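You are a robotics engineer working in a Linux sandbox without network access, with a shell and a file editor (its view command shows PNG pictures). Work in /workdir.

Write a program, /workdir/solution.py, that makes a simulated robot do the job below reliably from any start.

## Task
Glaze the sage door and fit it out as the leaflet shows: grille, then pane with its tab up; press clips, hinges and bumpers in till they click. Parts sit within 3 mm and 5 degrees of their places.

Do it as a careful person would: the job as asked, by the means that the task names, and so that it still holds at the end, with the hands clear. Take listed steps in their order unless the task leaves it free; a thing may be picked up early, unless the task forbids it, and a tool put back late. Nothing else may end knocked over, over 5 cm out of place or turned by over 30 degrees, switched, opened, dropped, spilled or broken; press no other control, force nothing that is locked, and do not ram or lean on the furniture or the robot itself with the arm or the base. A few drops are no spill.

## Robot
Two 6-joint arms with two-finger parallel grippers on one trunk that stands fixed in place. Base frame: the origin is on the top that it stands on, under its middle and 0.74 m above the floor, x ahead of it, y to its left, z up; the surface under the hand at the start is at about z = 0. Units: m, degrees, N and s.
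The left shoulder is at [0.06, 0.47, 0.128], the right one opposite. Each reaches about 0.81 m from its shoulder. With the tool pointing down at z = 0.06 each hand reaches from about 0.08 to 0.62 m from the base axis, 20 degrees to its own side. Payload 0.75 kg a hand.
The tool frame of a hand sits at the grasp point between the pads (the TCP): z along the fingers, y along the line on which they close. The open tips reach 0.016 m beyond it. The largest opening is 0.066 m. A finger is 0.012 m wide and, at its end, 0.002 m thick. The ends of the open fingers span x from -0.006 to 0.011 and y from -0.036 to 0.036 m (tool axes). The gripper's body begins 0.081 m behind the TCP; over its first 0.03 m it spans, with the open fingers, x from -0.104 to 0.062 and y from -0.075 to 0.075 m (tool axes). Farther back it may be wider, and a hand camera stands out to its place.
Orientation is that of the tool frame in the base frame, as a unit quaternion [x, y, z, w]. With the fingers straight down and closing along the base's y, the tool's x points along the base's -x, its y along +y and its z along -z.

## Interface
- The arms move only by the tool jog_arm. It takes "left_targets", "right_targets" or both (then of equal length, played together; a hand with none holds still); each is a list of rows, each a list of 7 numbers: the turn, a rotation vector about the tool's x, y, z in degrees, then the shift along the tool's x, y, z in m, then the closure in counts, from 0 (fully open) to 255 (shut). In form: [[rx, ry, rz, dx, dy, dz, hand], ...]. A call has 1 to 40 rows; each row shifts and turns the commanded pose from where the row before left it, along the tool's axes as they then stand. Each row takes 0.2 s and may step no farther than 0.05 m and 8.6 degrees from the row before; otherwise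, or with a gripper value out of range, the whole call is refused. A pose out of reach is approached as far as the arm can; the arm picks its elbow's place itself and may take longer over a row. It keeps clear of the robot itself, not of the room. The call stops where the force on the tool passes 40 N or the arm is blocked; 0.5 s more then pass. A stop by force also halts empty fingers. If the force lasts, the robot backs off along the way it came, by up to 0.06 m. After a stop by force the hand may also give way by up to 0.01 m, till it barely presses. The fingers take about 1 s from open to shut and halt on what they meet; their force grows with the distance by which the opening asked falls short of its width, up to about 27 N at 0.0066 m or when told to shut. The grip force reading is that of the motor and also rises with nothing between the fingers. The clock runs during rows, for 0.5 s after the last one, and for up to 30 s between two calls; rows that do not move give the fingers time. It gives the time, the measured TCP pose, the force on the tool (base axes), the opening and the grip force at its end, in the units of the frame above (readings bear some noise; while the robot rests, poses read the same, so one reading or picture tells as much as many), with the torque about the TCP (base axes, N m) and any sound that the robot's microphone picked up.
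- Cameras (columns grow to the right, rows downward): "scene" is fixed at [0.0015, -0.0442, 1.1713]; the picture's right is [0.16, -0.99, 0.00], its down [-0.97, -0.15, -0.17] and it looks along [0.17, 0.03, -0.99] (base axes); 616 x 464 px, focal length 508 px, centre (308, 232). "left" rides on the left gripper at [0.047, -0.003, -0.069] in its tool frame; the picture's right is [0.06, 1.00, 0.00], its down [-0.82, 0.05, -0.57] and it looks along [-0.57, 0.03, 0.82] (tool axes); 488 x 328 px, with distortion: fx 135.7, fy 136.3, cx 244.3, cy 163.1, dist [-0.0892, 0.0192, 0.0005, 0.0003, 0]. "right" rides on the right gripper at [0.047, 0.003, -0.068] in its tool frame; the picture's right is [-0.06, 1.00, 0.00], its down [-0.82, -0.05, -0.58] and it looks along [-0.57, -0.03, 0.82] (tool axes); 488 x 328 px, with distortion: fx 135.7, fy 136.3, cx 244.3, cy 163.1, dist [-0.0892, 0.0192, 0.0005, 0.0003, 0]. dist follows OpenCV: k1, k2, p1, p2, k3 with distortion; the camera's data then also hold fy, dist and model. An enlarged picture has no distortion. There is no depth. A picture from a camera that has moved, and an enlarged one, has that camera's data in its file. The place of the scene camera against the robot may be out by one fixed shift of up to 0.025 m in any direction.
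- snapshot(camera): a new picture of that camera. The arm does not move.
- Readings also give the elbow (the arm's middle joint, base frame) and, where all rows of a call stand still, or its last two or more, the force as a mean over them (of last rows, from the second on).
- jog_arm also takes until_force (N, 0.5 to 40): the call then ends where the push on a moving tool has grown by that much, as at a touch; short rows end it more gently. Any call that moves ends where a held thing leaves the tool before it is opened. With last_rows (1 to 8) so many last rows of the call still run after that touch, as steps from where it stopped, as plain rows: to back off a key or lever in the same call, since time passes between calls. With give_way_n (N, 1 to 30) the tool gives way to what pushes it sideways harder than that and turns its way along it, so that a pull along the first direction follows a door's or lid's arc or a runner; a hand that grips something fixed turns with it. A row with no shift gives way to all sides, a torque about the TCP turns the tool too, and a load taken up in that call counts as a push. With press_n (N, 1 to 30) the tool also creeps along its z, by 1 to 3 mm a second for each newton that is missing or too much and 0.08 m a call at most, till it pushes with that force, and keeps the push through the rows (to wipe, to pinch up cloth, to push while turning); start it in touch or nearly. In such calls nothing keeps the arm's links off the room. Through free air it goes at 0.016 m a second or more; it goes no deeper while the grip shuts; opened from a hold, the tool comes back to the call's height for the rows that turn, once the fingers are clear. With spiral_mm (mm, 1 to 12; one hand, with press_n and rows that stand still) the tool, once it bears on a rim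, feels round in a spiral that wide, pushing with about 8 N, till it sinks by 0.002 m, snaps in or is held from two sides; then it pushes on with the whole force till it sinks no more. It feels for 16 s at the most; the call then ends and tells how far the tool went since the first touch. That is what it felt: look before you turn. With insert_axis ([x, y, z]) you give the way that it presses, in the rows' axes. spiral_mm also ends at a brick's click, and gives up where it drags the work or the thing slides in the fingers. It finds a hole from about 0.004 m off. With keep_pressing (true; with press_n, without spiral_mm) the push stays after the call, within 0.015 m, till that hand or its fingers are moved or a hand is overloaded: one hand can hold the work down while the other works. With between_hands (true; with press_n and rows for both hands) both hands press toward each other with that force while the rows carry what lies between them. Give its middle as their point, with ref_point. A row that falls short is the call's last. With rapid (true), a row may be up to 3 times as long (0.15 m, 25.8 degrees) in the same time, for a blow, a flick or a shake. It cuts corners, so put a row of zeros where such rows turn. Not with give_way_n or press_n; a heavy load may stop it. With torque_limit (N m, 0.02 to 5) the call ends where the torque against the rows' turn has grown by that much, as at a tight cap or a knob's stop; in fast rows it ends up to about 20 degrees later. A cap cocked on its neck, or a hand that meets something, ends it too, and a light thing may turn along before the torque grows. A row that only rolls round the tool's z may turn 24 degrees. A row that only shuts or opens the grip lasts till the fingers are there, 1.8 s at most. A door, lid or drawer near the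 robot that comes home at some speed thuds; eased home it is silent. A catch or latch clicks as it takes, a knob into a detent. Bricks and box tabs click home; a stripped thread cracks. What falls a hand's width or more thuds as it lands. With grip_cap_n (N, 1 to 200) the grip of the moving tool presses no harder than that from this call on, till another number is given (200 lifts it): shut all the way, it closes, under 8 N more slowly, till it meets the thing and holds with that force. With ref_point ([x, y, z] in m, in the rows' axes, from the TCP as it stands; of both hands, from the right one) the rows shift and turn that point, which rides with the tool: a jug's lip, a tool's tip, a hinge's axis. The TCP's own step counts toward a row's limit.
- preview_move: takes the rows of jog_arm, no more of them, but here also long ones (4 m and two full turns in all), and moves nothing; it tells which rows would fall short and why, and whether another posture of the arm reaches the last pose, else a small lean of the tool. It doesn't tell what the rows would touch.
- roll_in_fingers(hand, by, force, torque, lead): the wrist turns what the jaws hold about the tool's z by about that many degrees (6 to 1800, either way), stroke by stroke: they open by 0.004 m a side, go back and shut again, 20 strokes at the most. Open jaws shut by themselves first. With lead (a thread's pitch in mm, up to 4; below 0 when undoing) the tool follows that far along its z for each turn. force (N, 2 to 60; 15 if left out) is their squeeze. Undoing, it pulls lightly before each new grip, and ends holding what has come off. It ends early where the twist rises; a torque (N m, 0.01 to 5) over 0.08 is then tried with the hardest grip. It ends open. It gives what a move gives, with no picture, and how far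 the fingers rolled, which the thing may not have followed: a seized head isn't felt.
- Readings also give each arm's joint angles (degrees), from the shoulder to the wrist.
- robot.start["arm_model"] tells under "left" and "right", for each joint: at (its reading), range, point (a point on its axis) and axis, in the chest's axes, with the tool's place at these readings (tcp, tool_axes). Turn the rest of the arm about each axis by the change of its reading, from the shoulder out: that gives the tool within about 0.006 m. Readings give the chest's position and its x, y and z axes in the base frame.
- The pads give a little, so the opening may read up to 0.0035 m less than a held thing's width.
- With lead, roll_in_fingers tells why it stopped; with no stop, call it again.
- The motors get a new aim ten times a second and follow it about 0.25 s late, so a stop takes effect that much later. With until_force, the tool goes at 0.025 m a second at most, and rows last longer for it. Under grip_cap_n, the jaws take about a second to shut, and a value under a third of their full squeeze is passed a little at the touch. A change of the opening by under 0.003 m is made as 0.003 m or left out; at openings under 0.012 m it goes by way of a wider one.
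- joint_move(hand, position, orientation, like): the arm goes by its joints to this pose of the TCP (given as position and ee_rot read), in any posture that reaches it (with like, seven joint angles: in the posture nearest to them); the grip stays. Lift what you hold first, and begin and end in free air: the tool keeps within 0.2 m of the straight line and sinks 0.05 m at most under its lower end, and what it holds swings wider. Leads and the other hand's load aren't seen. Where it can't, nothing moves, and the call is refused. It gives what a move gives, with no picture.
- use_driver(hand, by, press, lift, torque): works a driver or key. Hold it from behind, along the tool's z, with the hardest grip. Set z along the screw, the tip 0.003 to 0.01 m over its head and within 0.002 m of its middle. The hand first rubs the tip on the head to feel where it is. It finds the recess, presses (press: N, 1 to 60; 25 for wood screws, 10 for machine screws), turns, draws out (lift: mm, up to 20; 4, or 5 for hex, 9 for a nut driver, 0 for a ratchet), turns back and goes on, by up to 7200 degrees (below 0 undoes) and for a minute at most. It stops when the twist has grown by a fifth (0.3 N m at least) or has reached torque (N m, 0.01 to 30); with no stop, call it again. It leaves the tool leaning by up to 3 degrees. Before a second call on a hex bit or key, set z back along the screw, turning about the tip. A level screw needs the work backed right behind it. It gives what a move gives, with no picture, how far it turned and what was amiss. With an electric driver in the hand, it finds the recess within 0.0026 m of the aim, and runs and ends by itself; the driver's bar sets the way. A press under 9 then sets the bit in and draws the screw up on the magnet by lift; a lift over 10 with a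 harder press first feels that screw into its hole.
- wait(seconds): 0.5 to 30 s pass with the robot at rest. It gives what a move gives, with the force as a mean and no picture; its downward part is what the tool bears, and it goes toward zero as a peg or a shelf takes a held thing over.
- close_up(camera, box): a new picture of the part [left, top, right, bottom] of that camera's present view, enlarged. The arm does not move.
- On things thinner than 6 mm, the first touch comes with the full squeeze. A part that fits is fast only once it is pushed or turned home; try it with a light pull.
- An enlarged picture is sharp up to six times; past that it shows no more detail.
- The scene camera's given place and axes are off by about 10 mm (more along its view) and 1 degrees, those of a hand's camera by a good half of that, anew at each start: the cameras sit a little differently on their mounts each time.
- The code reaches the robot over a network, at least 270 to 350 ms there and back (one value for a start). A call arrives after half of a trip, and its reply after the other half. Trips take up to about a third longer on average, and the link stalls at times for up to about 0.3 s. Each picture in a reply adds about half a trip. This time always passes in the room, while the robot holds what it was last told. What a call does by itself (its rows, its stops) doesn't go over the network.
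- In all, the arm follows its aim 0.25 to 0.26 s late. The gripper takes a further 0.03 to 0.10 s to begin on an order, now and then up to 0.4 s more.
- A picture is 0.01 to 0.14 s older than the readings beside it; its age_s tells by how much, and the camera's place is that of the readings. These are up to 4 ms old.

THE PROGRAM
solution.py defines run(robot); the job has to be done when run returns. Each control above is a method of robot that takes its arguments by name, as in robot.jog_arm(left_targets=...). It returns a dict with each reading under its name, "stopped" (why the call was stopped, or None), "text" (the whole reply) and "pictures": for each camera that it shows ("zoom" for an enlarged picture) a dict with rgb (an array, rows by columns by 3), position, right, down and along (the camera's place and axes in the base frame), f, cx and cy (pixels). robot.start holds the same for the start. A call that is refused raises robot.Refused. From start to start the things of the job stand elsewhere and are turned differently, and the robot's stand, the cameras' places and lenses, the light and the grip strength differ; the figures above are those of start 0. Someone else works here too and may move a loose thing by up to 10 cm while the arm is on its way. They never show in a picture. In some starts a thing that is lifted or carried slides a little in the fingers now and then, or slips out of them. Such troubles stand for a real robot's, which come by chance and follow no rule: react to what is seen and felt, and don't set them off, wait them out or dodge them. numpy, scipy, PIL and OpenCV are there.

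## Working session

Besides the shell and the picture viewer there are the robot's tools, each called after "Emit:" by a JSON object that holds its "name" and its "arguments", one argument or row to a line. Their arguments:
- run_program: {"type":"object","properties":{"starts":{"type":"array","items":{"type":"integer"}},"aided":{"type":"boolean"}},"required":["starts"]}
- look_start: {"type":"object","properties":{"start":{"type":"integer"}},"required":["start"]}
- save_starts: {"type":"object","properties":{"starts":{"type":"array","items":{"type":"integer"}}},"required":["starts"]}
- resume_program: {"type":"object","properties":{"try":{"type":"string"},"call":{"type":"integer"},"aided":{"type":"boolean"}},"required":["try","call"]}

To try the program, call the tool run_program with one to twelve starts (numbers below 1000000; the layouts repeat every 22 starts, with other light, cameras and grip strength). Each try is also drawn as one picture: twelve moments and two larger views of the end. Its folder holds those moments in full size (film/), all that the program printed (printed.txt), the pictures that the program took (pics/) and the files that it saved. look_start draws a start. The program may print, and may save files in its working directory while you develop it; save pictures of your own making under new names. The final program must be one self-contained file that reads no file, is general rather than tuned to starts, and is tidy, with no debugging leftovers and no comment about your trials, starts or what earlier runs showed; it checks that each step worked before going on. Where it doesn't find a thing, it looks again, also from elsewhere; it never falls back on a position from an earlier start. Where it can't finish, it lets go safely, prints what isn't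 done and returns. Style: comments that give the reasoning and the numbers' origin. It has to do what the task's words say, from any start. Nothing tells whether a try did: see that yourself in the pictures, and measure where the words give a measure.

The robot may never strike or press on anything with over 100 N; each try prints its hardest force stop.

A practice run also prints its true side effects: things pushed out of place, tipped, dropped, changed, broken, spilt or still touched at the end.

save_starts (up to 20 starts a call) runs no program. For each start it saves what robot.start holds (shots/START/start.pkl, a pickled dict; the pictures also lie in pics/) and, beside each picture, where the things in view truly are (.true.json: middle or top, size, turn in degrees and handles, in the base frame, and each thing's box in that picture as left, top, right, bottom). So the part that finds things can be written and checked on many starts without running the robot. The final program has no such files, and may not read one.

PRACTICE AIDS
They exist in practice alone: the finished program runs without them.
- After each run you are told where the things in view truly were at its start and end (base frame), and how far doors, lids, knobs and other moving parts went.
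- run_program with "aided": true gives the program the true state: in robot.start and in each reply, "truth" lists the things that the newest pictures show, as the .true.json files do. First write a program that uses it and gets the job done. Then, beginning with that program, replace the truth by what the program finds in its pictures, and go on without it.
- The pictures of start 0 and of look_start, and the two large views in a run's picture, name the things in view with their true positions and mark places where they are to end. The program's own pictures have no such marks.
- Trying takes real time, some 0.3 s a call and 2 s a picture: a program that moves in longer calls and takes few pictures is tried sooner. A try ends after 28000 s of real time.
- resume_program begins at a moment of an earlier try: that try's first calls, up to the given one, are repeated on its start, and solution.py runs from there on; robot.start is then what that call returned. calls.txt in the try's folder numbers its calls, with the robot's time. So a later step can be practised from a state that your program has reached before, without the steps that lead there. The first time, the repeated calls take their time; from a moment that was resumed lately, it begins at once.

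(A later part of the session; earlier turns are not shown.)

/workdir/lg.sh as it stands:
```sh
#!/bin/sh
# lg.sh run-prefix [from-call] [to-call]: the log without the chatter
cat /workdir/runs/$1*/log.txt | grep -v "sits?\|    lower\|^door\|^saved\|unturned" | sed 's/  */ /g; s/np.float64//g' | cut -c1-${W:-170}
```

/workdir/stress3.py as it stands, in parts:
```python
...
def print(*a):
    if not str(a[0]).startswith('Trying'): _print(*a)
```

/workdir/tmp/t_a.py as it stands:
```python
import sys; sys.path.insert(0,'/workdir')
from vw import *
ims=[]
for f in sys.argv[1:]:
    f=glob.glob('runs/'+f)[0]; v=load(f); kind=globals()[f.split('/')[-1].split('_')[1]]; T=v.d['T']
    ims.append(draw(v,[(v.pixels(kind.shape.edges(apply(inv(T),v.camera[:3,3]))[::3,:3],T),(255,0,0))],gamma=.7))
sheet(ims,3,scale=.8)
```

View /workdir/tmp/a.png

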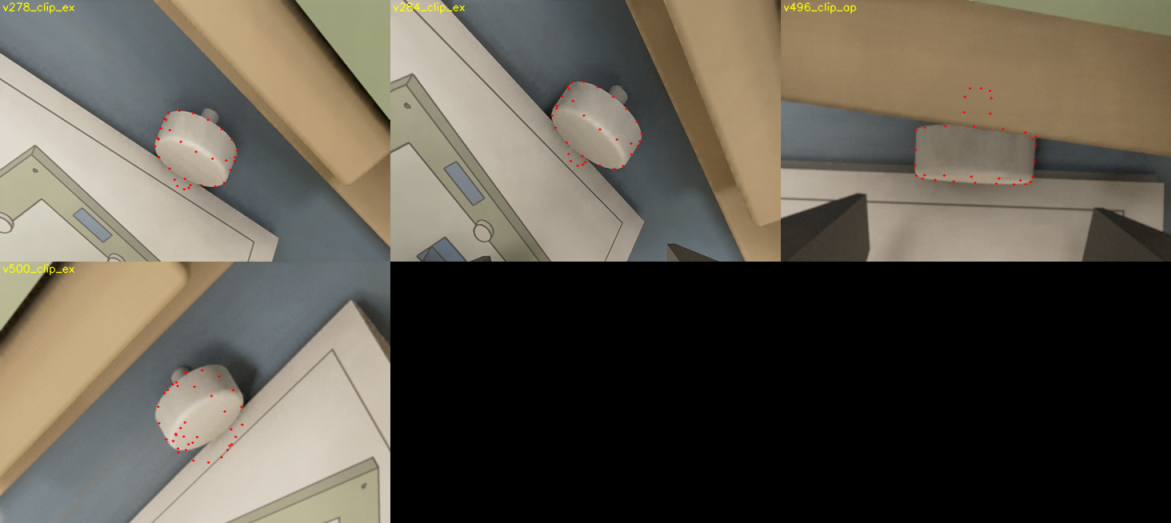

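```bash
cd /workdir; for r in 158 159 161 165; do echo "== $r"; W=130 ./lg.sh 041_start$r | grep -n "GIVEN\|DROP\|TROUBLE\|SEAT" | awk '{k=$0; sub(/^[0-9]+:/,"",k); sub(/ [0-9]+ /," ",k); if(k!=p) print $0; p=k}' | cut -c1-110| tail -32; done
```

```text
== 158
48:SEAT grille [0. 0.]
63:SEAT pane [0. 0.]
79:SEAT clip [79.5 0. ]
86:TROUBLE 192 something keeps the fingers from the clip
96:DROPPED 211 [0.3734, 0.1581, 0.1334] None
97:TROUBLE 211 the right arm stopped on its way (the held thing left the tool)
109:DROPPED 236 [0.2264, 0.0093, 0.1382] None
110:TROUBLE 236 the right arm stopped on its way (the held thing left the tool)
131:DROPPED 286 [0.3516, 0.1012, 0.1353] None
132:TROUBLE 286 the right arm stopped on its way (the held thing left the tool)
176:TROUBLE 384 the clip doesn't go into its place
231:SEAT clip [ 0. 124.5]
260:SEAT clip [ 0. -124.5]
285:SEAT clip [-79.5 0. ]
292:TROUBLE 623 the clip isn't in the fingers as it was
326:SEAT hinge [ 97.5 100. ]
344:DROPPED 734 [0.3673, 0.1384, 0.1157] None
345:TROUBLE 734 the left arm stopped on its way (the held thing left the tool)
366:SEAT hinge [ 97.5 -100. ]
383:SEAT bumper [-103. 148.]
390:DROPPED 823 [0.1323, -0.3333, 0.1113] None
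391:TROUBLE 823 the right arm stopped on its way (the held thing left the tool)
402:DROPPED 845 [0.2726, 0.1632, 0.1212] None
403:TROUBLE 845 the left arm stopped on its way (the held thing left the tool)
413:DROPPED 865 [0.2622, 0.1669, 0.0966] None
414:TROUBLE 865 the left arm stopped on its way (the held thing left the tool)
502:GIVEN UP bumper a bumper is nowhere to be seen
503:SEAT bumper [-103. -148.]
519:DROPPED 1105 [0.1728, -0.0093, 0.0938] None
520:TROUBLE 1105 the left arm stopped on its way (the held thing left the tool)
528:TROUBLE 1118 no hand can take a bumper as it lies
613:GIVEN UP bumper fitting a bumper fails again and again
== 159
40:SEAT grille [0. 0.]
55:SEAT pane [0. 0.]
73:SEAT clip [79.5 0. ]
81:DROPPED 184 [0.3483, 0.0769, 0.1281] None
82:TROUBLE 184 the right arm stopped on its way (the held thing left the tool)
93:DROPPED 207 [0.4175, 0.1074, 0.1014] None
94:TROUBLE 207 the right arm stopped on its way (the held thing left the tool)
115:SEAT clip [ 0. 124.5]
119:TROUBLE 254 the clip isn't where it was
131:DROPPED 277 [0.2374, -0.0797, 0.0928] None
132:TROUBLE 277 the right arm stopped on its way (the held thing left the tool)
164:SEAT clip [ 0. -124.5]
191:SEAT clip [-79.5 0. ]
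196:TROUBLE 398 something keeps the fingers from the clip
228:SEAT hinge [ 97.5 100. ]
246:DROPPED 497 [0.4586, 0.1949, 0.1286] None
247:TROUBLE 497 the left arm stopped on its way (the held thing left the tool)
280:SEAT hinge [ 97.5 -100. ]
284:TROUBLE 570 no hand can take a hinge as it lies
377:GIVEN UP hinge fitting a hinge fails again and again
378:SEAT bumper [-103. 148.]
385:DROPPED 676 [0.3458, -0.2889, 0.111] None
386:TROUBLE 676 the right arm stopped on its way (the held thing left the tool)
408:DROPPED 719 [0.2663, 0.2658, 0.0856] None
409:TROUBLE 719 the left arm stopped on its way (the held thing left the tool)
431:DROPPED 761 [0.3091, 0.0544, 0.1171] None
432:TROUBLE 761 the left arm stopped on its way (the held thing left the tool)
443:DROPPED 783 [0.1537, -0.073, 0.1174] None
444:TROUBLE 783 the right arm stopped on its way (the held thing left the tool)
476:SEAT bumper [-103. -148.]
480:TROUBLE 852 no hand can take a bumper as it lies
573:GIVEN UP bumper fitting a bumper fails again and again
== 161
40:SEAT grille [0. 0.]
56:SEAT pane [0. 0.]
72:SEAT clip [79.5 0. ]
79:DROPPED 178 [0.405, -0.0346, 0.0966] None
80:TROUBLE 178 the right arm stopped on its way (the held thing left the tool)
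87:TROUBLE 189 the clip isn't where it was
118:DROPPED 246 [0.4376, 0.1188, 0.1052] None
119:TROUBLE 246 the left arm stopped on its way (the held thing left the tool)
130:DROPPED 268 [0.3858, -0.0083, 0.1177] None
131:TROUBLE 268 the right arm stopped on its way (the held thing left the tool)
162:TROUBLE 343 the clip doesn't go into its place
168:TROUBLE 355 the clip isn't where it was
268:GIVEN UP clip fitting a clip fails again and again
269:SEAT clip [ 0. 124.5]
296:SEAT clip [ 0. -124.5]
323:SEAT clip [-79.5 0. ]
327:TROUBLE 599 no hand can take a clip as it lies
371:TROUBLE 644 the clip isn't where it was
408:TROUBLE 694 no hand can take a clip as it lies
411:TROUBLE 696 the clip isn't where it was
436:TROUBLE 730 no hand can take a clip as it lies
441:GIVEN UP clip fitting a clip fails again and again
442:SEAT hinge [ 97.5 100. ]
449:DROPPED 748 [0.2511, -0.0275, 0.1124] None
450:TROUBLE 748 the right arm stopped on its way (the held thing left the tool)
490:SEAT hinge [ 97.5 -100. ]
496:TROUBLE 838 the fingers closed to 0 mm on the hinge
537:TROUBLE 921 the hinge doesn't go into its place
579:TROUBLE 1012 the right arm stopped on its way (the held thing left the tool)
613:TROUBLE 1079 the hinge doesn't go into its place
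622:TROUBLE 1100 the hinge didn't come up with the hand
655:TROUBLE 1160 the hinge doesn't go into its place
== 165
51:DROPPED 138 [0.2747, 0.1418, 0.096] None
52:TROUBLE 138 the left arm stopped on its way (the held thing left the tool)
```

```bash
cd /workdir; W=150 ./lg.sh 041_start158 | grep -n "push\|SEAT\|before press" | head -40;  W=150 ./lg.sh 041_start158 | sed -n '404,440p;519,535p'; ls runs/041_start158/*.png runs/041_start158/film
```

```text
48:SEAT grille [0. 0.]
63:SEAT pane [0. 0.]
79:SEAT clip [79.5 0. ]
229: before press left 499 30.000 0.578 [ 1.66 -0.18 -0.89 -0.76 0.79 1.06]
230: push 24 503 [-6.03 -0.56 21.51] [359.21 144.78 61.19] snap
231:SEAT clip [ 0. 124.5]
257: before press left 553 0.000 0.844 [ 0.28 0.1 -2.76 0.56 -1.93 -0.33]
258: push 24 556 [ 2.42 -1.49 14.11] [283.61 269.33 59.42] 
259: push 30 557 [ 4.93 -2.36 26.53] [283.92 269.7 58.44] snap
260:SEAT clip [ 0. -124.5]
283: before press left 606 0.000 0.780 [-0.34 -0.03 -0.21 1.08 -0.77 0.11]
284: push 24 610 [ 2.05 -2.34 18.4 ] [282.32 18.99 58.78] snap
285:SEAT clip [-79.5 0. ]
324: before press left 688 0.000 0.842 [ 1.06 -0.37 -0.59 -1.39 -1.76 0.3 ]
325: push 24 692 [ 2.78 -4.19 12.93] [203.12 144.62 58.59] snap
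326:SEAT hinge [ 97.5 100. ]
363: before press left 768 0.000 0.712 [-0.29 -0.04 0.22 -0.27 -1.02 -0.15]
364: push 24 772 [-0.17 1.3 15.64] [383.16 244.18 74.71] 
365: push 30 773 [ 3.91 -0.05 26.04] [382.8 244.52 73.6 ] snap
366:SEAT hinge [ 97.5 -100. ]
380: before press left 802 0.000 0.795 [-0.79 0.04 0.21 -0.48 -0.6 -0.51]
381: push 24 806 [-0.07 0.8 17.81] [382.68 45.27 74.3 ] 
382: push 30 807 [ 1.97 -1.15 30.55] [382.66 45.34 73.55] snap
383:SEAT bumper [-103. 148.]
503:SEAT bumper [-103. -148.]
scan 849 [0.27 0.17 0.02] [('bumper', (0.52), 261, 137, 58)]
 examine bumper 851 0.778 0.795 [261.3 135.9 56.1 -15.9 91.1 93.7]
 examine bumper 853 0.796 0.869 [ 261. 135.7 56. -115.8 92. 93.5]
 examined bumper [((0.78), (0.8)), ((0.8), (0.8))] [ 261.2 135.8 56. -120.6 91.6 93.7]
LEG bumper left 853 costs 1.544 1.544 [261.2 135.8 56. -86.3 92. 93.7] tilts [0, 0] w 0 to [ 248.1 220.6 55.6 -179.9 92. 0.1] False
 approach 855 0.699 0.824 [-0.6 0.34 -0.29 -0.11 -0.28 0.61]
 approach 857 0.706 0.812 [ 0.41 -0.09 0.16 -0.03 0.11 -0.06]
 round it 861 [ 0.22 -0.12 -0.16 0.02 -0.07 0.17] [-1.3 2.7 -1.1]
 gripped 862 14.900 [ 0.4 -0.63 -0.28 0.14 -0.07 0.05]
DROPPED 865 [0.2622, 0.1669, 0.0966] None
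TROUBLE 865 the left arm stopped on its way (the held thing left the tool)
scan 869 [0.26 0.17 0.02] []
scan 871 [0.28 0.12 0.01] []
scan 873 [0.28 0.3 0.01] []
scan 875 [0.1 0.12 0.01] []
scan 877 [0.1 0.3 0.01] []
scan 879 [0.46 0.12 0.01] []
scan 882 [ 0.28 -0.06 0.01] []
scan 885 [0.46 0.3 0.01] []
scan 888 [ 0.1 -0.06 0.01] []
scan 890 [ 0.46 -0.06 0.01] []
scan 893 [0.28 0.48 0.01] []
scan 895 [0.1 0.48 0.01] []
scan 897 [0.46 0.48 0.01] []
scan 899 [ 0.28 -0.24 0.01] []
scan 901 [ 0.1 -0.24 0.01] []
scan 903 [ 0.46 -0.24 0.01] []
scan 906 [0.26 0.17 0.02] []
scan 908 [0.28 0.12 0.01] []
scan 910 [0.28 0.3 0.01] []
scan 912 [0.1 0.12 0.01] []
scan 914 [0.1 0.3 0.01] []
scan 916 [0.46 0.12 0.01] []
scan 919 [ 0.28 -0.06 0.01] []
scan 922 [0.46 0.3 0.01] [('bumper', (0.39), 599, 418, 13)]
scan 925 [ 0.1 -0.06 0.01] []
scan 927 [ 0.46 -0.06 0.01] []
DROPPED 1105 [0.1728, -0.0093, 0.0938] None
TROUBLE 1105 the left arm stopped on its way (the held thing left the tool)
scan 1110 [ 0.1 -0.06 0.01] [('bumper', (0.74), 147, -11, 13)]
 examine bumper 1112 0.736 0.746 [ 147.4 -11.4 20.4 -180. 179.7 -160.8]
 examine bumper 1114 0.522 0.714 [ 147. -11.2 20.6 -177. 179.7 173.7]
 examined bumper [((0.74), (0.54)), ((0.52), (0.67))] [147.3 -11.3 20.9 178.7 178.2 -26.4]
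 examine bumper 1116 0.750 0.700 [147.4 -11.2 20.6 178.1 176.7 -98.2]
 examine bumper 1118 0.524 0.734 [ 147. -11.1 20.9 -177.9 179.8 143.5]
 examined bumper [((0.75), (0.5)), ((0.52), (0.68))] [147.2 -11.1 21.2 173.6 177.1 -47.8]
TROUBLE 1118 no hand can take a bumper as it lies
 examine bumper 1120 0.675 0.705 [147.2 -11.4 21. 180. 179.7 70.5]
 examine bumper 1122 0.539 0.750 [ 146.9 -11.4 20.4 -176.5 179.6 165.2]
 examined bumper [((0.68), (0.54)), ((0.54), (0.66))] [ 147.1 -11.4 20.9 -179.2 178.4 -9.7]
TROUBLE 1122 no hand can take a bumper as it lies
 examine bumper 1124 0.679 0.733 [147.3 -11.5 20.6 176.1 178.2 -9.1]
 examine bumper 1126 0.572 0.766 [ 147.2 -11.1 20.4 -177.8 179.8 154.7]
 examined bumper [((0.68), (0.53)), ((0.57), (0.66))] [ 147.3 -11.3 20.7 -177.1 179.7 59.1]
runs/041_start158/film.png

runs/041_start158/film:
00_0s.png
01_86s.png
02_150s.png
03_298s.png
04_576s.png
05_819s.png
06_1134s.png
07_1424s.png
08_1973s.png
09_2722s.png
10_3030s.png
11_3371s.png
```

View /workdir/runs/041_start158/film.png

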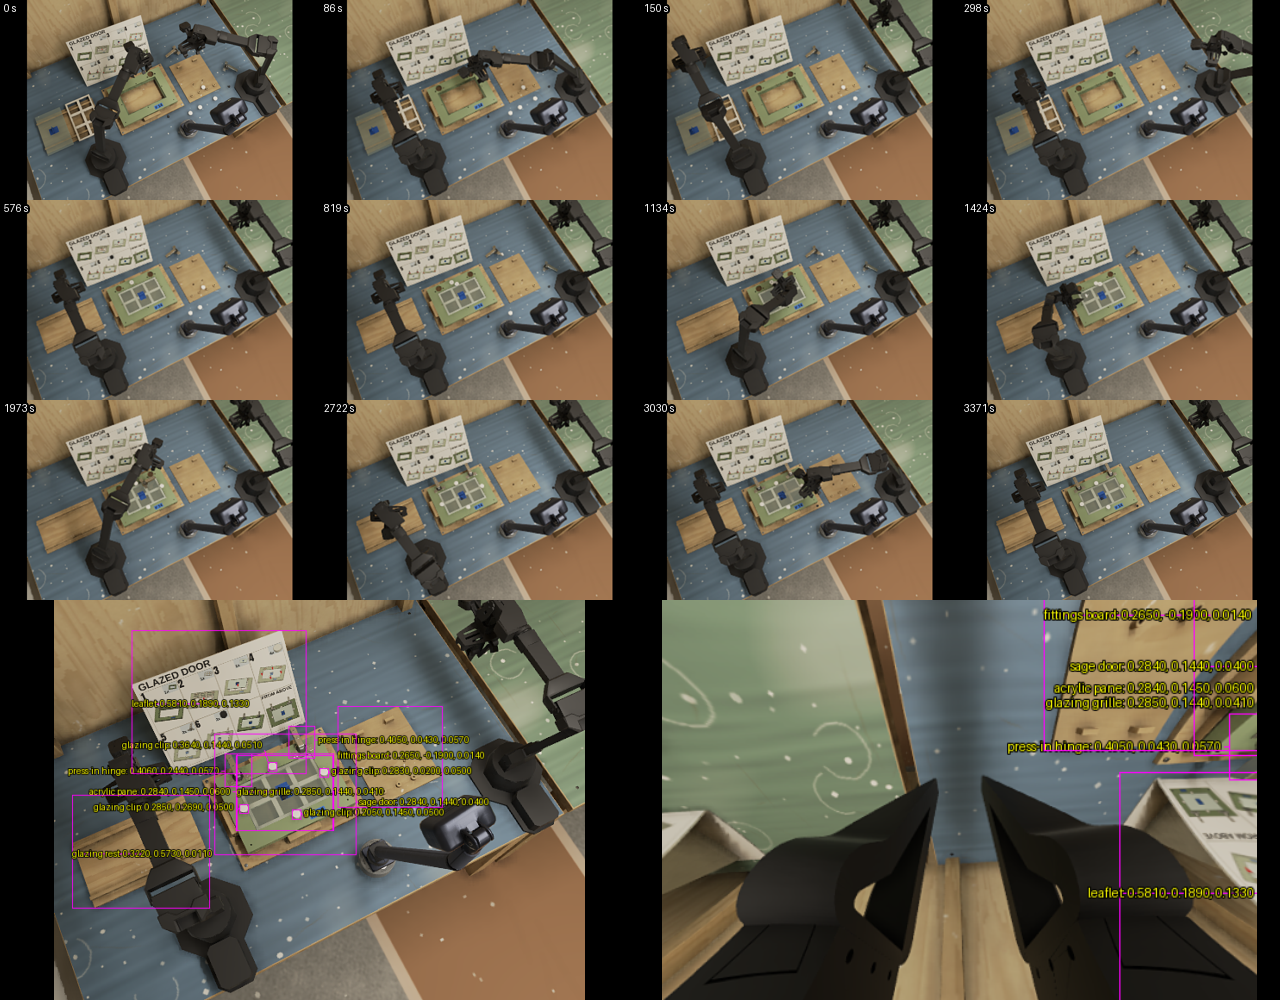

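```bash
cd /workdir; python3 - <<'E'
import glob,re
n=0
for d in sorted(glob.glob('runs/03[2-9]_*')+glob.glob('runs/040_*')):
    try: L=open(d+'/log.txt').read().split('\n')
    except: continue
    if any('DROPPED' in l for l in L): continue
    n+=1
    for i,l in enumerate(L):
        if l.startswith('TROUBLE') and ('left the tool' in l or 'slipped' in l or "didn't come up" in l):
            leg=[x for x in L[:i] if x.startswith('LEG')][-1]
            j=max(k for k in range(i) if L[k].startswith('LEG'))
            vecs=re.findall(r'\[([^\]]*)\]',leg)
            a=vecs[0].split()[:3]; b=vecs[-1].split()[:3]
            ex=[x for x in L[i:] if x.strip().startswith('examined '+leg.split()[1])]
            c=re.findall(r'\[([^\]]*)\]',ex[0])[-1].split()[:3] if ex else None
            print(d[5:],leg.split()[1],leg.split()[2],'from',a,'to',b,'found',c,'after',L[i-1].split()[:2])
print(n)
E
```

```text
032_start68 grille left from ['289.3', '313.2', '29.5'] to ['335.4', '-2.2', '45.'] found ['289.', '313.2', '29.5'] after ['gripped', '150']
033_start79 bumper right from ['299.2', '-30.2', '54.9'] to ['229.5', '195.3', '50.'] found ['287.9', '26.8', '57.2'] after ['TROUBLE', '779']
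033_start80 bumper right from ['391.5', '-323.4', '15.7'] to ['238.1', '195.5', '50.'] found ['387.2', '-323.2', '15.3'] after ['unturned', '0.637']
033_start88 grille left from ['428.', '321.9', '29.5'] to ['335.1', '-7.2', '45.'] found ['427.6', '322.9', '29.5'] after ['gripped', '127']
033_start88 grille left from ['427.6', '322.9', '29.5'] to ['335.1', '-7.2', '45.'] found ['426.2', '321.5', '29.5'] after ['gripped', '146']
033_start88 grille left from ['426.2', '321.5', '29.5'] to ['335.1', '-7.2', '45.'] found ['386.6', '61.9', '58.5'] after ['in', 'hand']
033_start88 hinge right from ['98.3', '-251.3', '16.5'] to ['432.3', '-107.5', '50.'] found ['62.3', '-256.9', '16.3'] after ['in', 'hand']
039_start131 clip right from ['403.1', '-260.2', '17.8'] to ['413.7', '92.7', '50.'] found ['495.7', '-26.7', '11.9'] after ['unturned', '0.689']
039_start131 hinge right from ['307.8', '-365.5', '16.6'] to ['431.6', '-7.3', '50.'] found ['416.5', '-384.5', '23.6'] after ['in', 'hand']
040_start145 bumper right from ['265.4', '-227.8', '6.2'] to ['229.8', '195.', '50.'] found ['122.9', '375.3', '6.'] after ['unturned', '0.612']
040_start149 clip left from ['132.6', '130.6', '10.'] to ['296.1', '168.2', '61.2'] found ['137.3', '143.3', '9.9'] after ['unturned', '0.319']
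040_start152 hinge right from ['74.2', '-170.4', '15.'] to ['431.5', '-208.', '50.'] found ['162.8', '-211.7', '16.2'] after ['in', 'hand']
51
```

```bash
cd /workdir; W=150 ./lg.sh 041_start159 | sed -n '1p;247,256p;280,286p'; python3 tmp/t_a.py '041_start159/v568*' '041_start159/v570*' '041_start165/v14[4-9]*ex*' '041_start161/v27[2-9]*ex*' 2>&1 | tail -3; W=150 ./lg.sh 041_start165 | sed -n '40,70p'; ls runs/041_start159/state* | tail -5
```

```text
leaflet 0.898 [643.15 -18.55 0. ] -88.164
TROUBLE 497 the left arm stopped on its way (the held thing left the tool)
scan 501 [0.47 0.19 0.02] [('hinge', (0.35), 374, 139, 65), ('hinge', (0.31), 374, 136, 67), ('hinge', (0.62), 498, 212, 25), ('hinge', (0.4), 455, 69
 examine hinge 503 0.673 0.791 [499.5 212.2 23.2 -92.4 178.3 -58.4]
 examine hinge 505 0.593 0.698 [ 499.2 212. 23.1 -93.2 179.2 -140.9]
 examined hinge [(0.67, 0.59), (0.59, 0.64)] [499.4 212.1 23.1 -92.8 179. -80.8]
LEG hinge right 505 costs 4.145 0.276 [ 233.4 -388. 18.3 10.8 29. -44.2] tilts [29, 21] w 0.016 to [299.1 41.6 65.3 -90.2 21. -90.2] False
 approach 508 0.665 0.665 [ 0.32 -0.28 -0.36 0.05 0.01 -0.06]
 approach 510 0.711 0.711 [ 0.19 0.2 -0.21 0.04 0.02 -0.01]
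 round it 514 [-0.53 0.09 0.61 0.03 0.01 -0.04] [-0.5 0.3 -0.6]
 gripped 515 17.300 [-0.69 0.22 0.48 -0.08 -0.1 -0.08]
SEAT hinge [ 97.5 -100. ]
 examine hinge 568 0.557 0.656 [499.7 211.9 22.7 -92.3 178.1 -74.3]
 examine hinge 570 0.450 0.529 [499.4 212.3 22.1 -92.8 174.2 -8.2]
 examined hinge [(0.56, 0.44), (0.45, 0.56)] [499.5 212.1 22.3 -92.5 176.7 -23.1]
TROUBLE 570 no hand can take a hinge as it lies
 examine hinge 572 0.564 0.663 [499.5 211.9 22.5 -92.4 177.2 -82.3]
 examine hinge 574 0.441 0.519 [499.3 211.4 23.2 -91.8 172.8 31.2]
scan 117 [ 0.1 -0.06 0.01] [('bumper', (0.3), 56, -171, 13)]
scan 119 [ 0.28 -0.6 0.01] []
scan 122 [0.28 0.12 0.01] [('bumper', (0.47), 283, 133, 51), ('bumper', (0.36), 383, 2, 58), ('bumper', (0.74), 285, 137, 16)]
 examine bumper 124 0.751 0.871 [284.7 136.8 19.3 87.8 91.8 -89.4]
 examine bumper 126 0.810 0.843 [284.3 136.4 18.9 58.8 91. -89.7]
 examined bumper [((0.75), (0.81)), ((0.81), (0.75))] [284.5 136.6 18.9 78.3 91.4 -89.6]
LEG bumper left 126 costs 1.510 1.510 [284.5 136.6 19. 90.4 92. -89.6] tilts [0, 0] w 0 to [ 237.4 172.2 56.6 -179.8 92. 0.2] False
 approach 128 0.689 0.867 [-0.27 -0.09 -0. -0.43 0.52 0.48]
 approach 130 0.667 0.802 [ 0.1 0.08 0.27 0.9 -1.92 0.85]
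 round it 134 [ 0.8 1.24 -0.63 0.06 -0.09 0. ] [-0.9 1.3 0.6]
 gripped 135 15.000 [ 0.71 1.04 -0.73 0.06 -0.09 0. ]
DROPPED 138 [0.2747, 0.1418, 0.096] None
TROUBLE 138 the left arm stopped on its way (the held thing left the tool)
scan 142 [0.27 0.14 0.02] [('bumper', (0.38), 278, 194, 54), ('bumper', (0.45), 279, 4, 59), ('bumper', (0.53), 275, 200, 12)]
 examine bumper 144 0.694 0.712 [274.9 194.9 13.8 -78.7 92.9 91.8]
 examine bumper 146 0.785 0.762 [ 274.3 195.9 17.5 -104.7 92.2 92.8]
 examined bumper [((0.69), (0.75)), ((0.79), (0.7))] [ 274.5 195.5 17.2 -146. 93.4 92.4]
 examine bumper 148 0.723 0.758 [274.8 195.1 15.5 -94.2 93.3 92.5]
 examine bumper 150 0.762 0.746 [ 274.2 195.4 18.3 -113.3 92. 93.3]
 examined bumper [((0.72), (0.75)), ((0.76), (0.68))] [ 274.4 195.5 17.7 -142.9 92.6 92.8]
 examine bumper 152 0.717 0.730 [274.8 195.1 14.9 -60.2 93.1 92.6]
 examine bumper 154 0.758 0.746 [ 274. 195.4 18.6 -146.4 91.8 93.6]
 examined bumper [((0.72), (0.74)), ((0.76), (0.7))] [ 274.3 195.4 18.3 -156.2 92.5 93.2]
 examine bumper 156 0.589 0.662 [ 274.6 195.4 18.2 -141.2 91.1 93.9]
 examine bumper 158 0.750 0.746 [ 274.2 195.6 18.6 -108.1 91.8 93.1]
 examined bumper [((0.59), (0.77)), ((0.75), (0.57))] [ 274.4 195.5 18.8 -146.6 91.4 93.4]
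 examine bumper 160 0.632 0.656 [ 274.1 195.5 19.9 -166.3 91.2 93. ]
 examine bumper 162 0.775 0.787 [ 274. 195.3 19. -105.8 91.9 93.4]
 examined bumper [((0.63), (0.74)), ((0.78), (0.62))] [274.1 195.4 19. -79. 92.2 93.1]
 examine bumper 164 0.567 0.594 [ 274.3 195.6 19. -144.1 91.1 92.8]
 examine bumper 166 0.723 0.714 [ 274.2 195.4 18.5 -124.7 91.9 93.2]
runs/041_start159/state55.pkl
runs/041_start159/state566.pkl
runs/041_start159/state662.pkl
runs/041_start159/state847.pkl
runs/041_start159/state944.pkl
```

View /workdir/tmp/a.png

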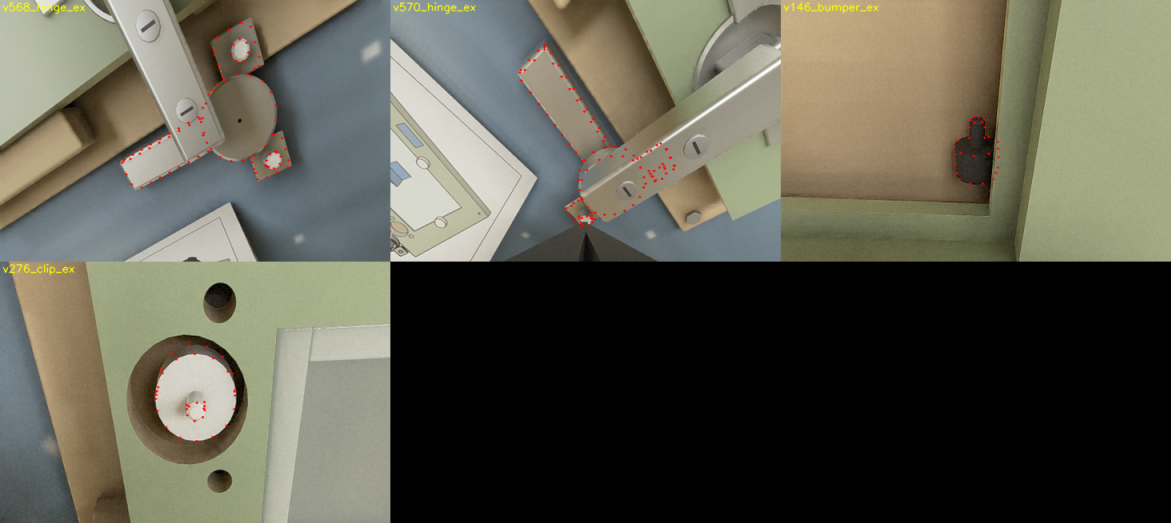

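```bash
cd /workdir; cat src/c_door.py | sed -n 1,106p; cat dev.py | head -80; cat tmp/ed.py
```

```text
# ---------------------------------------------------------------- the door
# Measured in close-ups. Origin: the middle of its upper face; x runs toward the hinge side.

DOOR_TOP = 0.050                        # its upper face over the table
DOOR_HALF = (0.120, 0.165)
DOOR_THICK = 0.020
REBATE_HALF = (0.0728, 0.1178)
REBATE_DEEP = 0.012
WINDOW_HALF = (0.0648, 0.1098)
JIG_HALF = (0.150, 0.197)
JIG_TOP = 0.012
CLIP_HOLES = [(0.0795, 0.0), (0.0, 0.1245), (0.0, -0.1245), (-0.0795, 0.0)]
CUP_HOLES = [(0.0975, 0.100), (0.0975, -0.100)]
BUMPER_HOLES = [(-0.103, 0.148), (-0.103, -0.148)]
DOOR_FACE = np.vstack(
    sides(*DOOR_HALF, 0) + sides(*REBATE_HALF, 0)
    + sides(0.011, 0.025, 0, (-0.100, -0.055))                                   # the blue label
    + [ring((*c, 0), 0.0029, 12) for c in CLIP_HOLES] + [ring((*c, 0), 0.0025, 12) for c in BUMPER_HOLES]
    + [ring((*c, 0), 0.0177, 24) for c in CUP_HOLES]
    + [ring((0.088, c[1] + side, 0), 0.0042, 12) for c in CUP_HOLES for side in (-0.024, 0.024)])
DOOR_PLAIN = np.vstack(sides(0.115, 0.160, 0) + sides(0.080, 0.135, 0))[:, :3]
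DOOR_COLOUR = np.array([153, 161, 118])  # its average; light and camera tint a picture by up to 12 percent


def door_face(eye):
    return DOOR_FACE


def door_outline(eye):
    """The border of all that is green, which takes in whichever walls face the eye."""
    edges = []
    for k, out in enumerate((X, Y, -X, -Y)):
        far = eye @ out
        edges.append(sides(*DOOR_HALF, -DOOR_THICK if far > DOOR_HALF[k % 2] else 0)[k])
        if far < WINDOW_HALF[k % 2]:
            inner = sides(*WINDOW_HALF, -DOOR_THICK)[k]
        elif (far - REBATE_HALF[k % 2]) * REBATE_DEEP > eye[2] * (REBATE_HALF[0] - WINDOW_HALF[0]):
            inner = sides(*REBATE_HALF, 0)[k]
        else:
            inner = sides(*WINDOW_HALF, -REBATE_DEEP)[k]
        edges.append(inner * [1, 1, 1, -1, -1, -1])
    return np.vstack(edges)


def white_balance(view, door):
    """The gains for red, green and blue that give the door its usual hue."""
    uv = view.pixels(DOOR_PLAIN, door)
    gains = DOOR_COLOUR / np.median(view.sample(view.raw, uv[None])[0, view.shows(uv)], axis=0)
    return gains / gains[1]


def sage(view):
    """0 to 100: yellower than the table, and among the greenest of all that is. Wood is 18
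    percent redder than the door in any light."""
    r, g, b = cv2.split(np.log(cv2.GaussianBlur(view.rgb, (0, 0), 1) + 10))
    yellow = ramp(g - b, 0.06, 0.16) * (view.hidden == 0)
    greenest = np.percentile((g - r)[yellow >= 0.9 * yellow.max()], 85)
    return (100 * np.minimum(yellow, ramp(g - r - greenest, -0.11, -0.03))).astype(np.float32)


def search_frame(view, image, inside, guess, reach, turns, cell=0.004):
    """Slides and turns a flat pattern over a view of the level of pose guess.

    inside(x, y) is +1 where the image should be 100, -1 where it should be 0, else 0.
    Returns the best pose and its score, which is 1 for a full match."""
    size = 0.252
    flat, seen, grid = view.top_view(image, guess[:3, 3], np.add(reach, [size, size]), cell)
    flat = ((flat / 50 - 1) * seen).astype(np.float32)
    steps = round(size / cell)
    x, y = np.meshgrid(*[np.arange(-steps, steps + 1) * cell] * 2, indexing="ij")
    best = (guess, -1.0)
    for degrees in turns:
        R = turn(Z, degrees + heading(guess[:3, 0]))[:3, :3]
        pattern = inside(R[0, 0] * x + R[1, 0] * y, R[0, 1] * x + R[1, 1] * y).astype(np.float32)
        pattern = np.where(pattern > 0, 0.5 / (pattern > 0).sum(), 0.5 * pattern / (pattern < 0).sum())
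        score = cv2.matchTemplate(flat, pattern.astype(np.float32), cv2.TM_CCORR)
        i, j = np.unravel_index(score.argmax(), score.shape)
        if score[i, j] > best[1]:
            best = (pose(R, grid[i + steps, j + steps]), float(score[i, j]))
    return best


def door_pattern(x, y):
    def within(half, more=0.0):
        return (abs(x) < half[0] + more) & (abs(y) < half[1] + more)
    frame = within(DOOR_HALF) & ~within(WINDOW_HALF)
    return 2.0 * frame - (within(DOOR_HALF, 0.025) & ~within(WINDOW_HALF, -0.025))


def leaflet_pattern(x, y):
    """The foot of the leaflet's face, which is 0.42 m wide, with the table before and beside it."""
    return 2.0 * ((abs(x - 0.015) < 0.015) & (abs(y) < 0.21)) - ((abs(x - 0.007) < 0.023) & (abs(y) < 0.25))


def fit_door(view, guess, rough):
    """The door's pose in a view; rough if the guess may be centimetres and degrees off."""
    fit = fit_edges([view], door_face, guess, spread(1.5, 0.4), (4, 3, 2, 1.5, 1))
    if rough and fit.share < 0.93:
        prior = spread(25, 4)
        for start in (guess, search_frame(view, sage(view), door_pattern, guess, (0.05, 0.05), range(-9, 10, 3))[0]):
            start = fit_edges([view], door_outline, start, prior, (20, 14, 10, 7, 5), sage, 10, guess).T
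            other = fit_edges([view], door_face, start, prior, (4, 3, 2, 1.5, 1), expected=guess)
            fit = max(fit, other, key=lambda f: f.share)
    return fit
# ---- development helpers (never part of the final program)
import pickle, time, traceback
LOG = open('log.txt', 'w')
def say(*a):
    def f(x):
        if isinstance(x, np.ndarray): return np.array2string(x, precision=2, suppress_small=True, max_line_width=250)
        if isinstance(x, float): return '%.3f' % x
        return str(x)
    LOG.write(' '.join(f(x) for x in a) + '\n'); LOG.flush()
class Spy:
    def __init__(s, robot): s.r = robot; s.start = robot.start; s.Refused = robot.Refused; s.n = 0; s.cap = 2600; s.last = robot.start; s.calls = open('mycalls.txt', 'w'); s.truth = {}
    def __getattr__(s, name):
        def call(**k):
            r = getattr(s.r, name)(**k); s.n += 1
            if name != 'close_up': s.last = r
            if r.get('time', 0) > s.cap: s.cap += 300; raise TimeoutError('dev cap')
            if 'truth' in r: s.truth = r['truth']
            opts = {a: (len(b) if a.endswith('targets') else b) for a, b in k.items()}
            side = 'left' if 'left_targets' in k else 'right'
            extra = {a: b for a, b in r.items() if a not in s.start and a not in ('truth',)}
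            if 'lick' in r.get('text','') or r.get('stopped') or 'press_n' in k: extra['text'] = [l for l in r['text'].splitlines() if not l.startswith(('left_','right_','chest','time'))]
            s.calls.write(f"{s.n} {name} {opts} " + (f"t={r.get('time')} p={r.get(side+'_position')} F={r.get(side+'_ft_force')} w={r.get(side+'_width')} g={r.get(side+'_grasp_force')} stop={r.get('stopped')} {extra}" if name != 'close_up' else '') + '\n'); s.calls.flush()
            return r
        return call
def keep(view, tag, **extra):
    d = dict(rgb=view.raw, f=view.f, centre=view.centre, camera=view.camera, hidden=view.hidden.copy(), width=view.width, side=view.arm.side, mount=view.arm.mount(), n=view.arm.robot.n, truth=view.arm.robot.truth, gains=np.median(view.arm.balances,axis=0), bars=view.bars, glass=view.glass, **extra)
    pickle.dump(d, open('v%03d_%s.pkl' % (view.arm.robot.n, tag), 'wb'))
_sight = Cell.sight_door
def _sight2(s, view, rough=False):
    f = fit_door(view, s.door, rough); e = step_between(s.door, f.T)
    say('door', view.arm.side, view.arm.robot.n, 'share', f.share, f.count, 'mm', e[:3] * 1e3, 'deg', np.degrees(e[3:]))
    return _sight(s, view, rough)
Cell.sight_door = _sight2
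def P6(T): return np.r_[T[:3,3]*1e3, heading(T[:3,0]), degrees_between(T[:3,2],Z), heading(T[:3,2])].round(1)
def D6(A,B): x=step_between(A,B); return np.r_[x[:3]*1e3,np.degrees(x[3:])]
def save_state(cell, name=None):
    n=cell.left.robot.n; name=name or 'state%d.pkl'%n; say('saved',name)
    pickle.dump(dict(parts=[(p.kind.name,p.T,p.seat and cell.seats.index(p.seat)) for p in getattr(cell,'parts',[])],leaflet=cell.room.boxes['leaflet'],door=cell.door, n=cell.left.robot.n, start={k: v for k, v in cell.left.robot.start.items() if k != 'pictures'},
        arms=[{k: v for k, v in vars(a).items() if k not in ('robot', 'room')} for a in cell.arms],
        sightings=[(cell.arms.index(s[0]),) + s[1:] for s in cell.calibration.sightings]), open(name, 'wb'))
def load_state(robot, name):
    S = pickle.load(open(name, 'rb')); robot.start = S['start']; cell = globals().get('Job', Stock)(robot)
    for a, d in zip(cell.arms, S['arms']): vars(a).update(d)
    cell.calibration.door = S['door']; cell.calibration.sightings = [(cell.arms[s[0]],) + s[1:] for s in S['sightings']]; cell.fence_door()
    if 'leaflet' in S: cell.room.boxes['leaflet']=S['leaflet']
    else: cell.fence_leaflet(cell.door @ shift(JIG_HALF[0] + 0.016, -0.04, -DOOR_TOP), 0.31)
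    robot.n = S['n']
    for k,T,i in S.get('parts',[]):
        p=Part(globals()[k],T); cell.record(p,T)
        if i is not None: p.seat=cell.seats[i]; p.seat.part=p
    return cell
def sub(p,a,b,cnt=1):
    p='/workdir/'+p; s=open(p).read(); assert a in s,(p,a); open(p,'w').write(s.replace(a,b) if cnt==0 else s.replace(a,b,cnt))
def between(p,a,b,new):
    p='/workdir/'+p; s=open(p).read(); i=s.index(a); j=s.index(b,i) if b else len(s); open(p,'w').write(s[:i]+new+s[j:])
```

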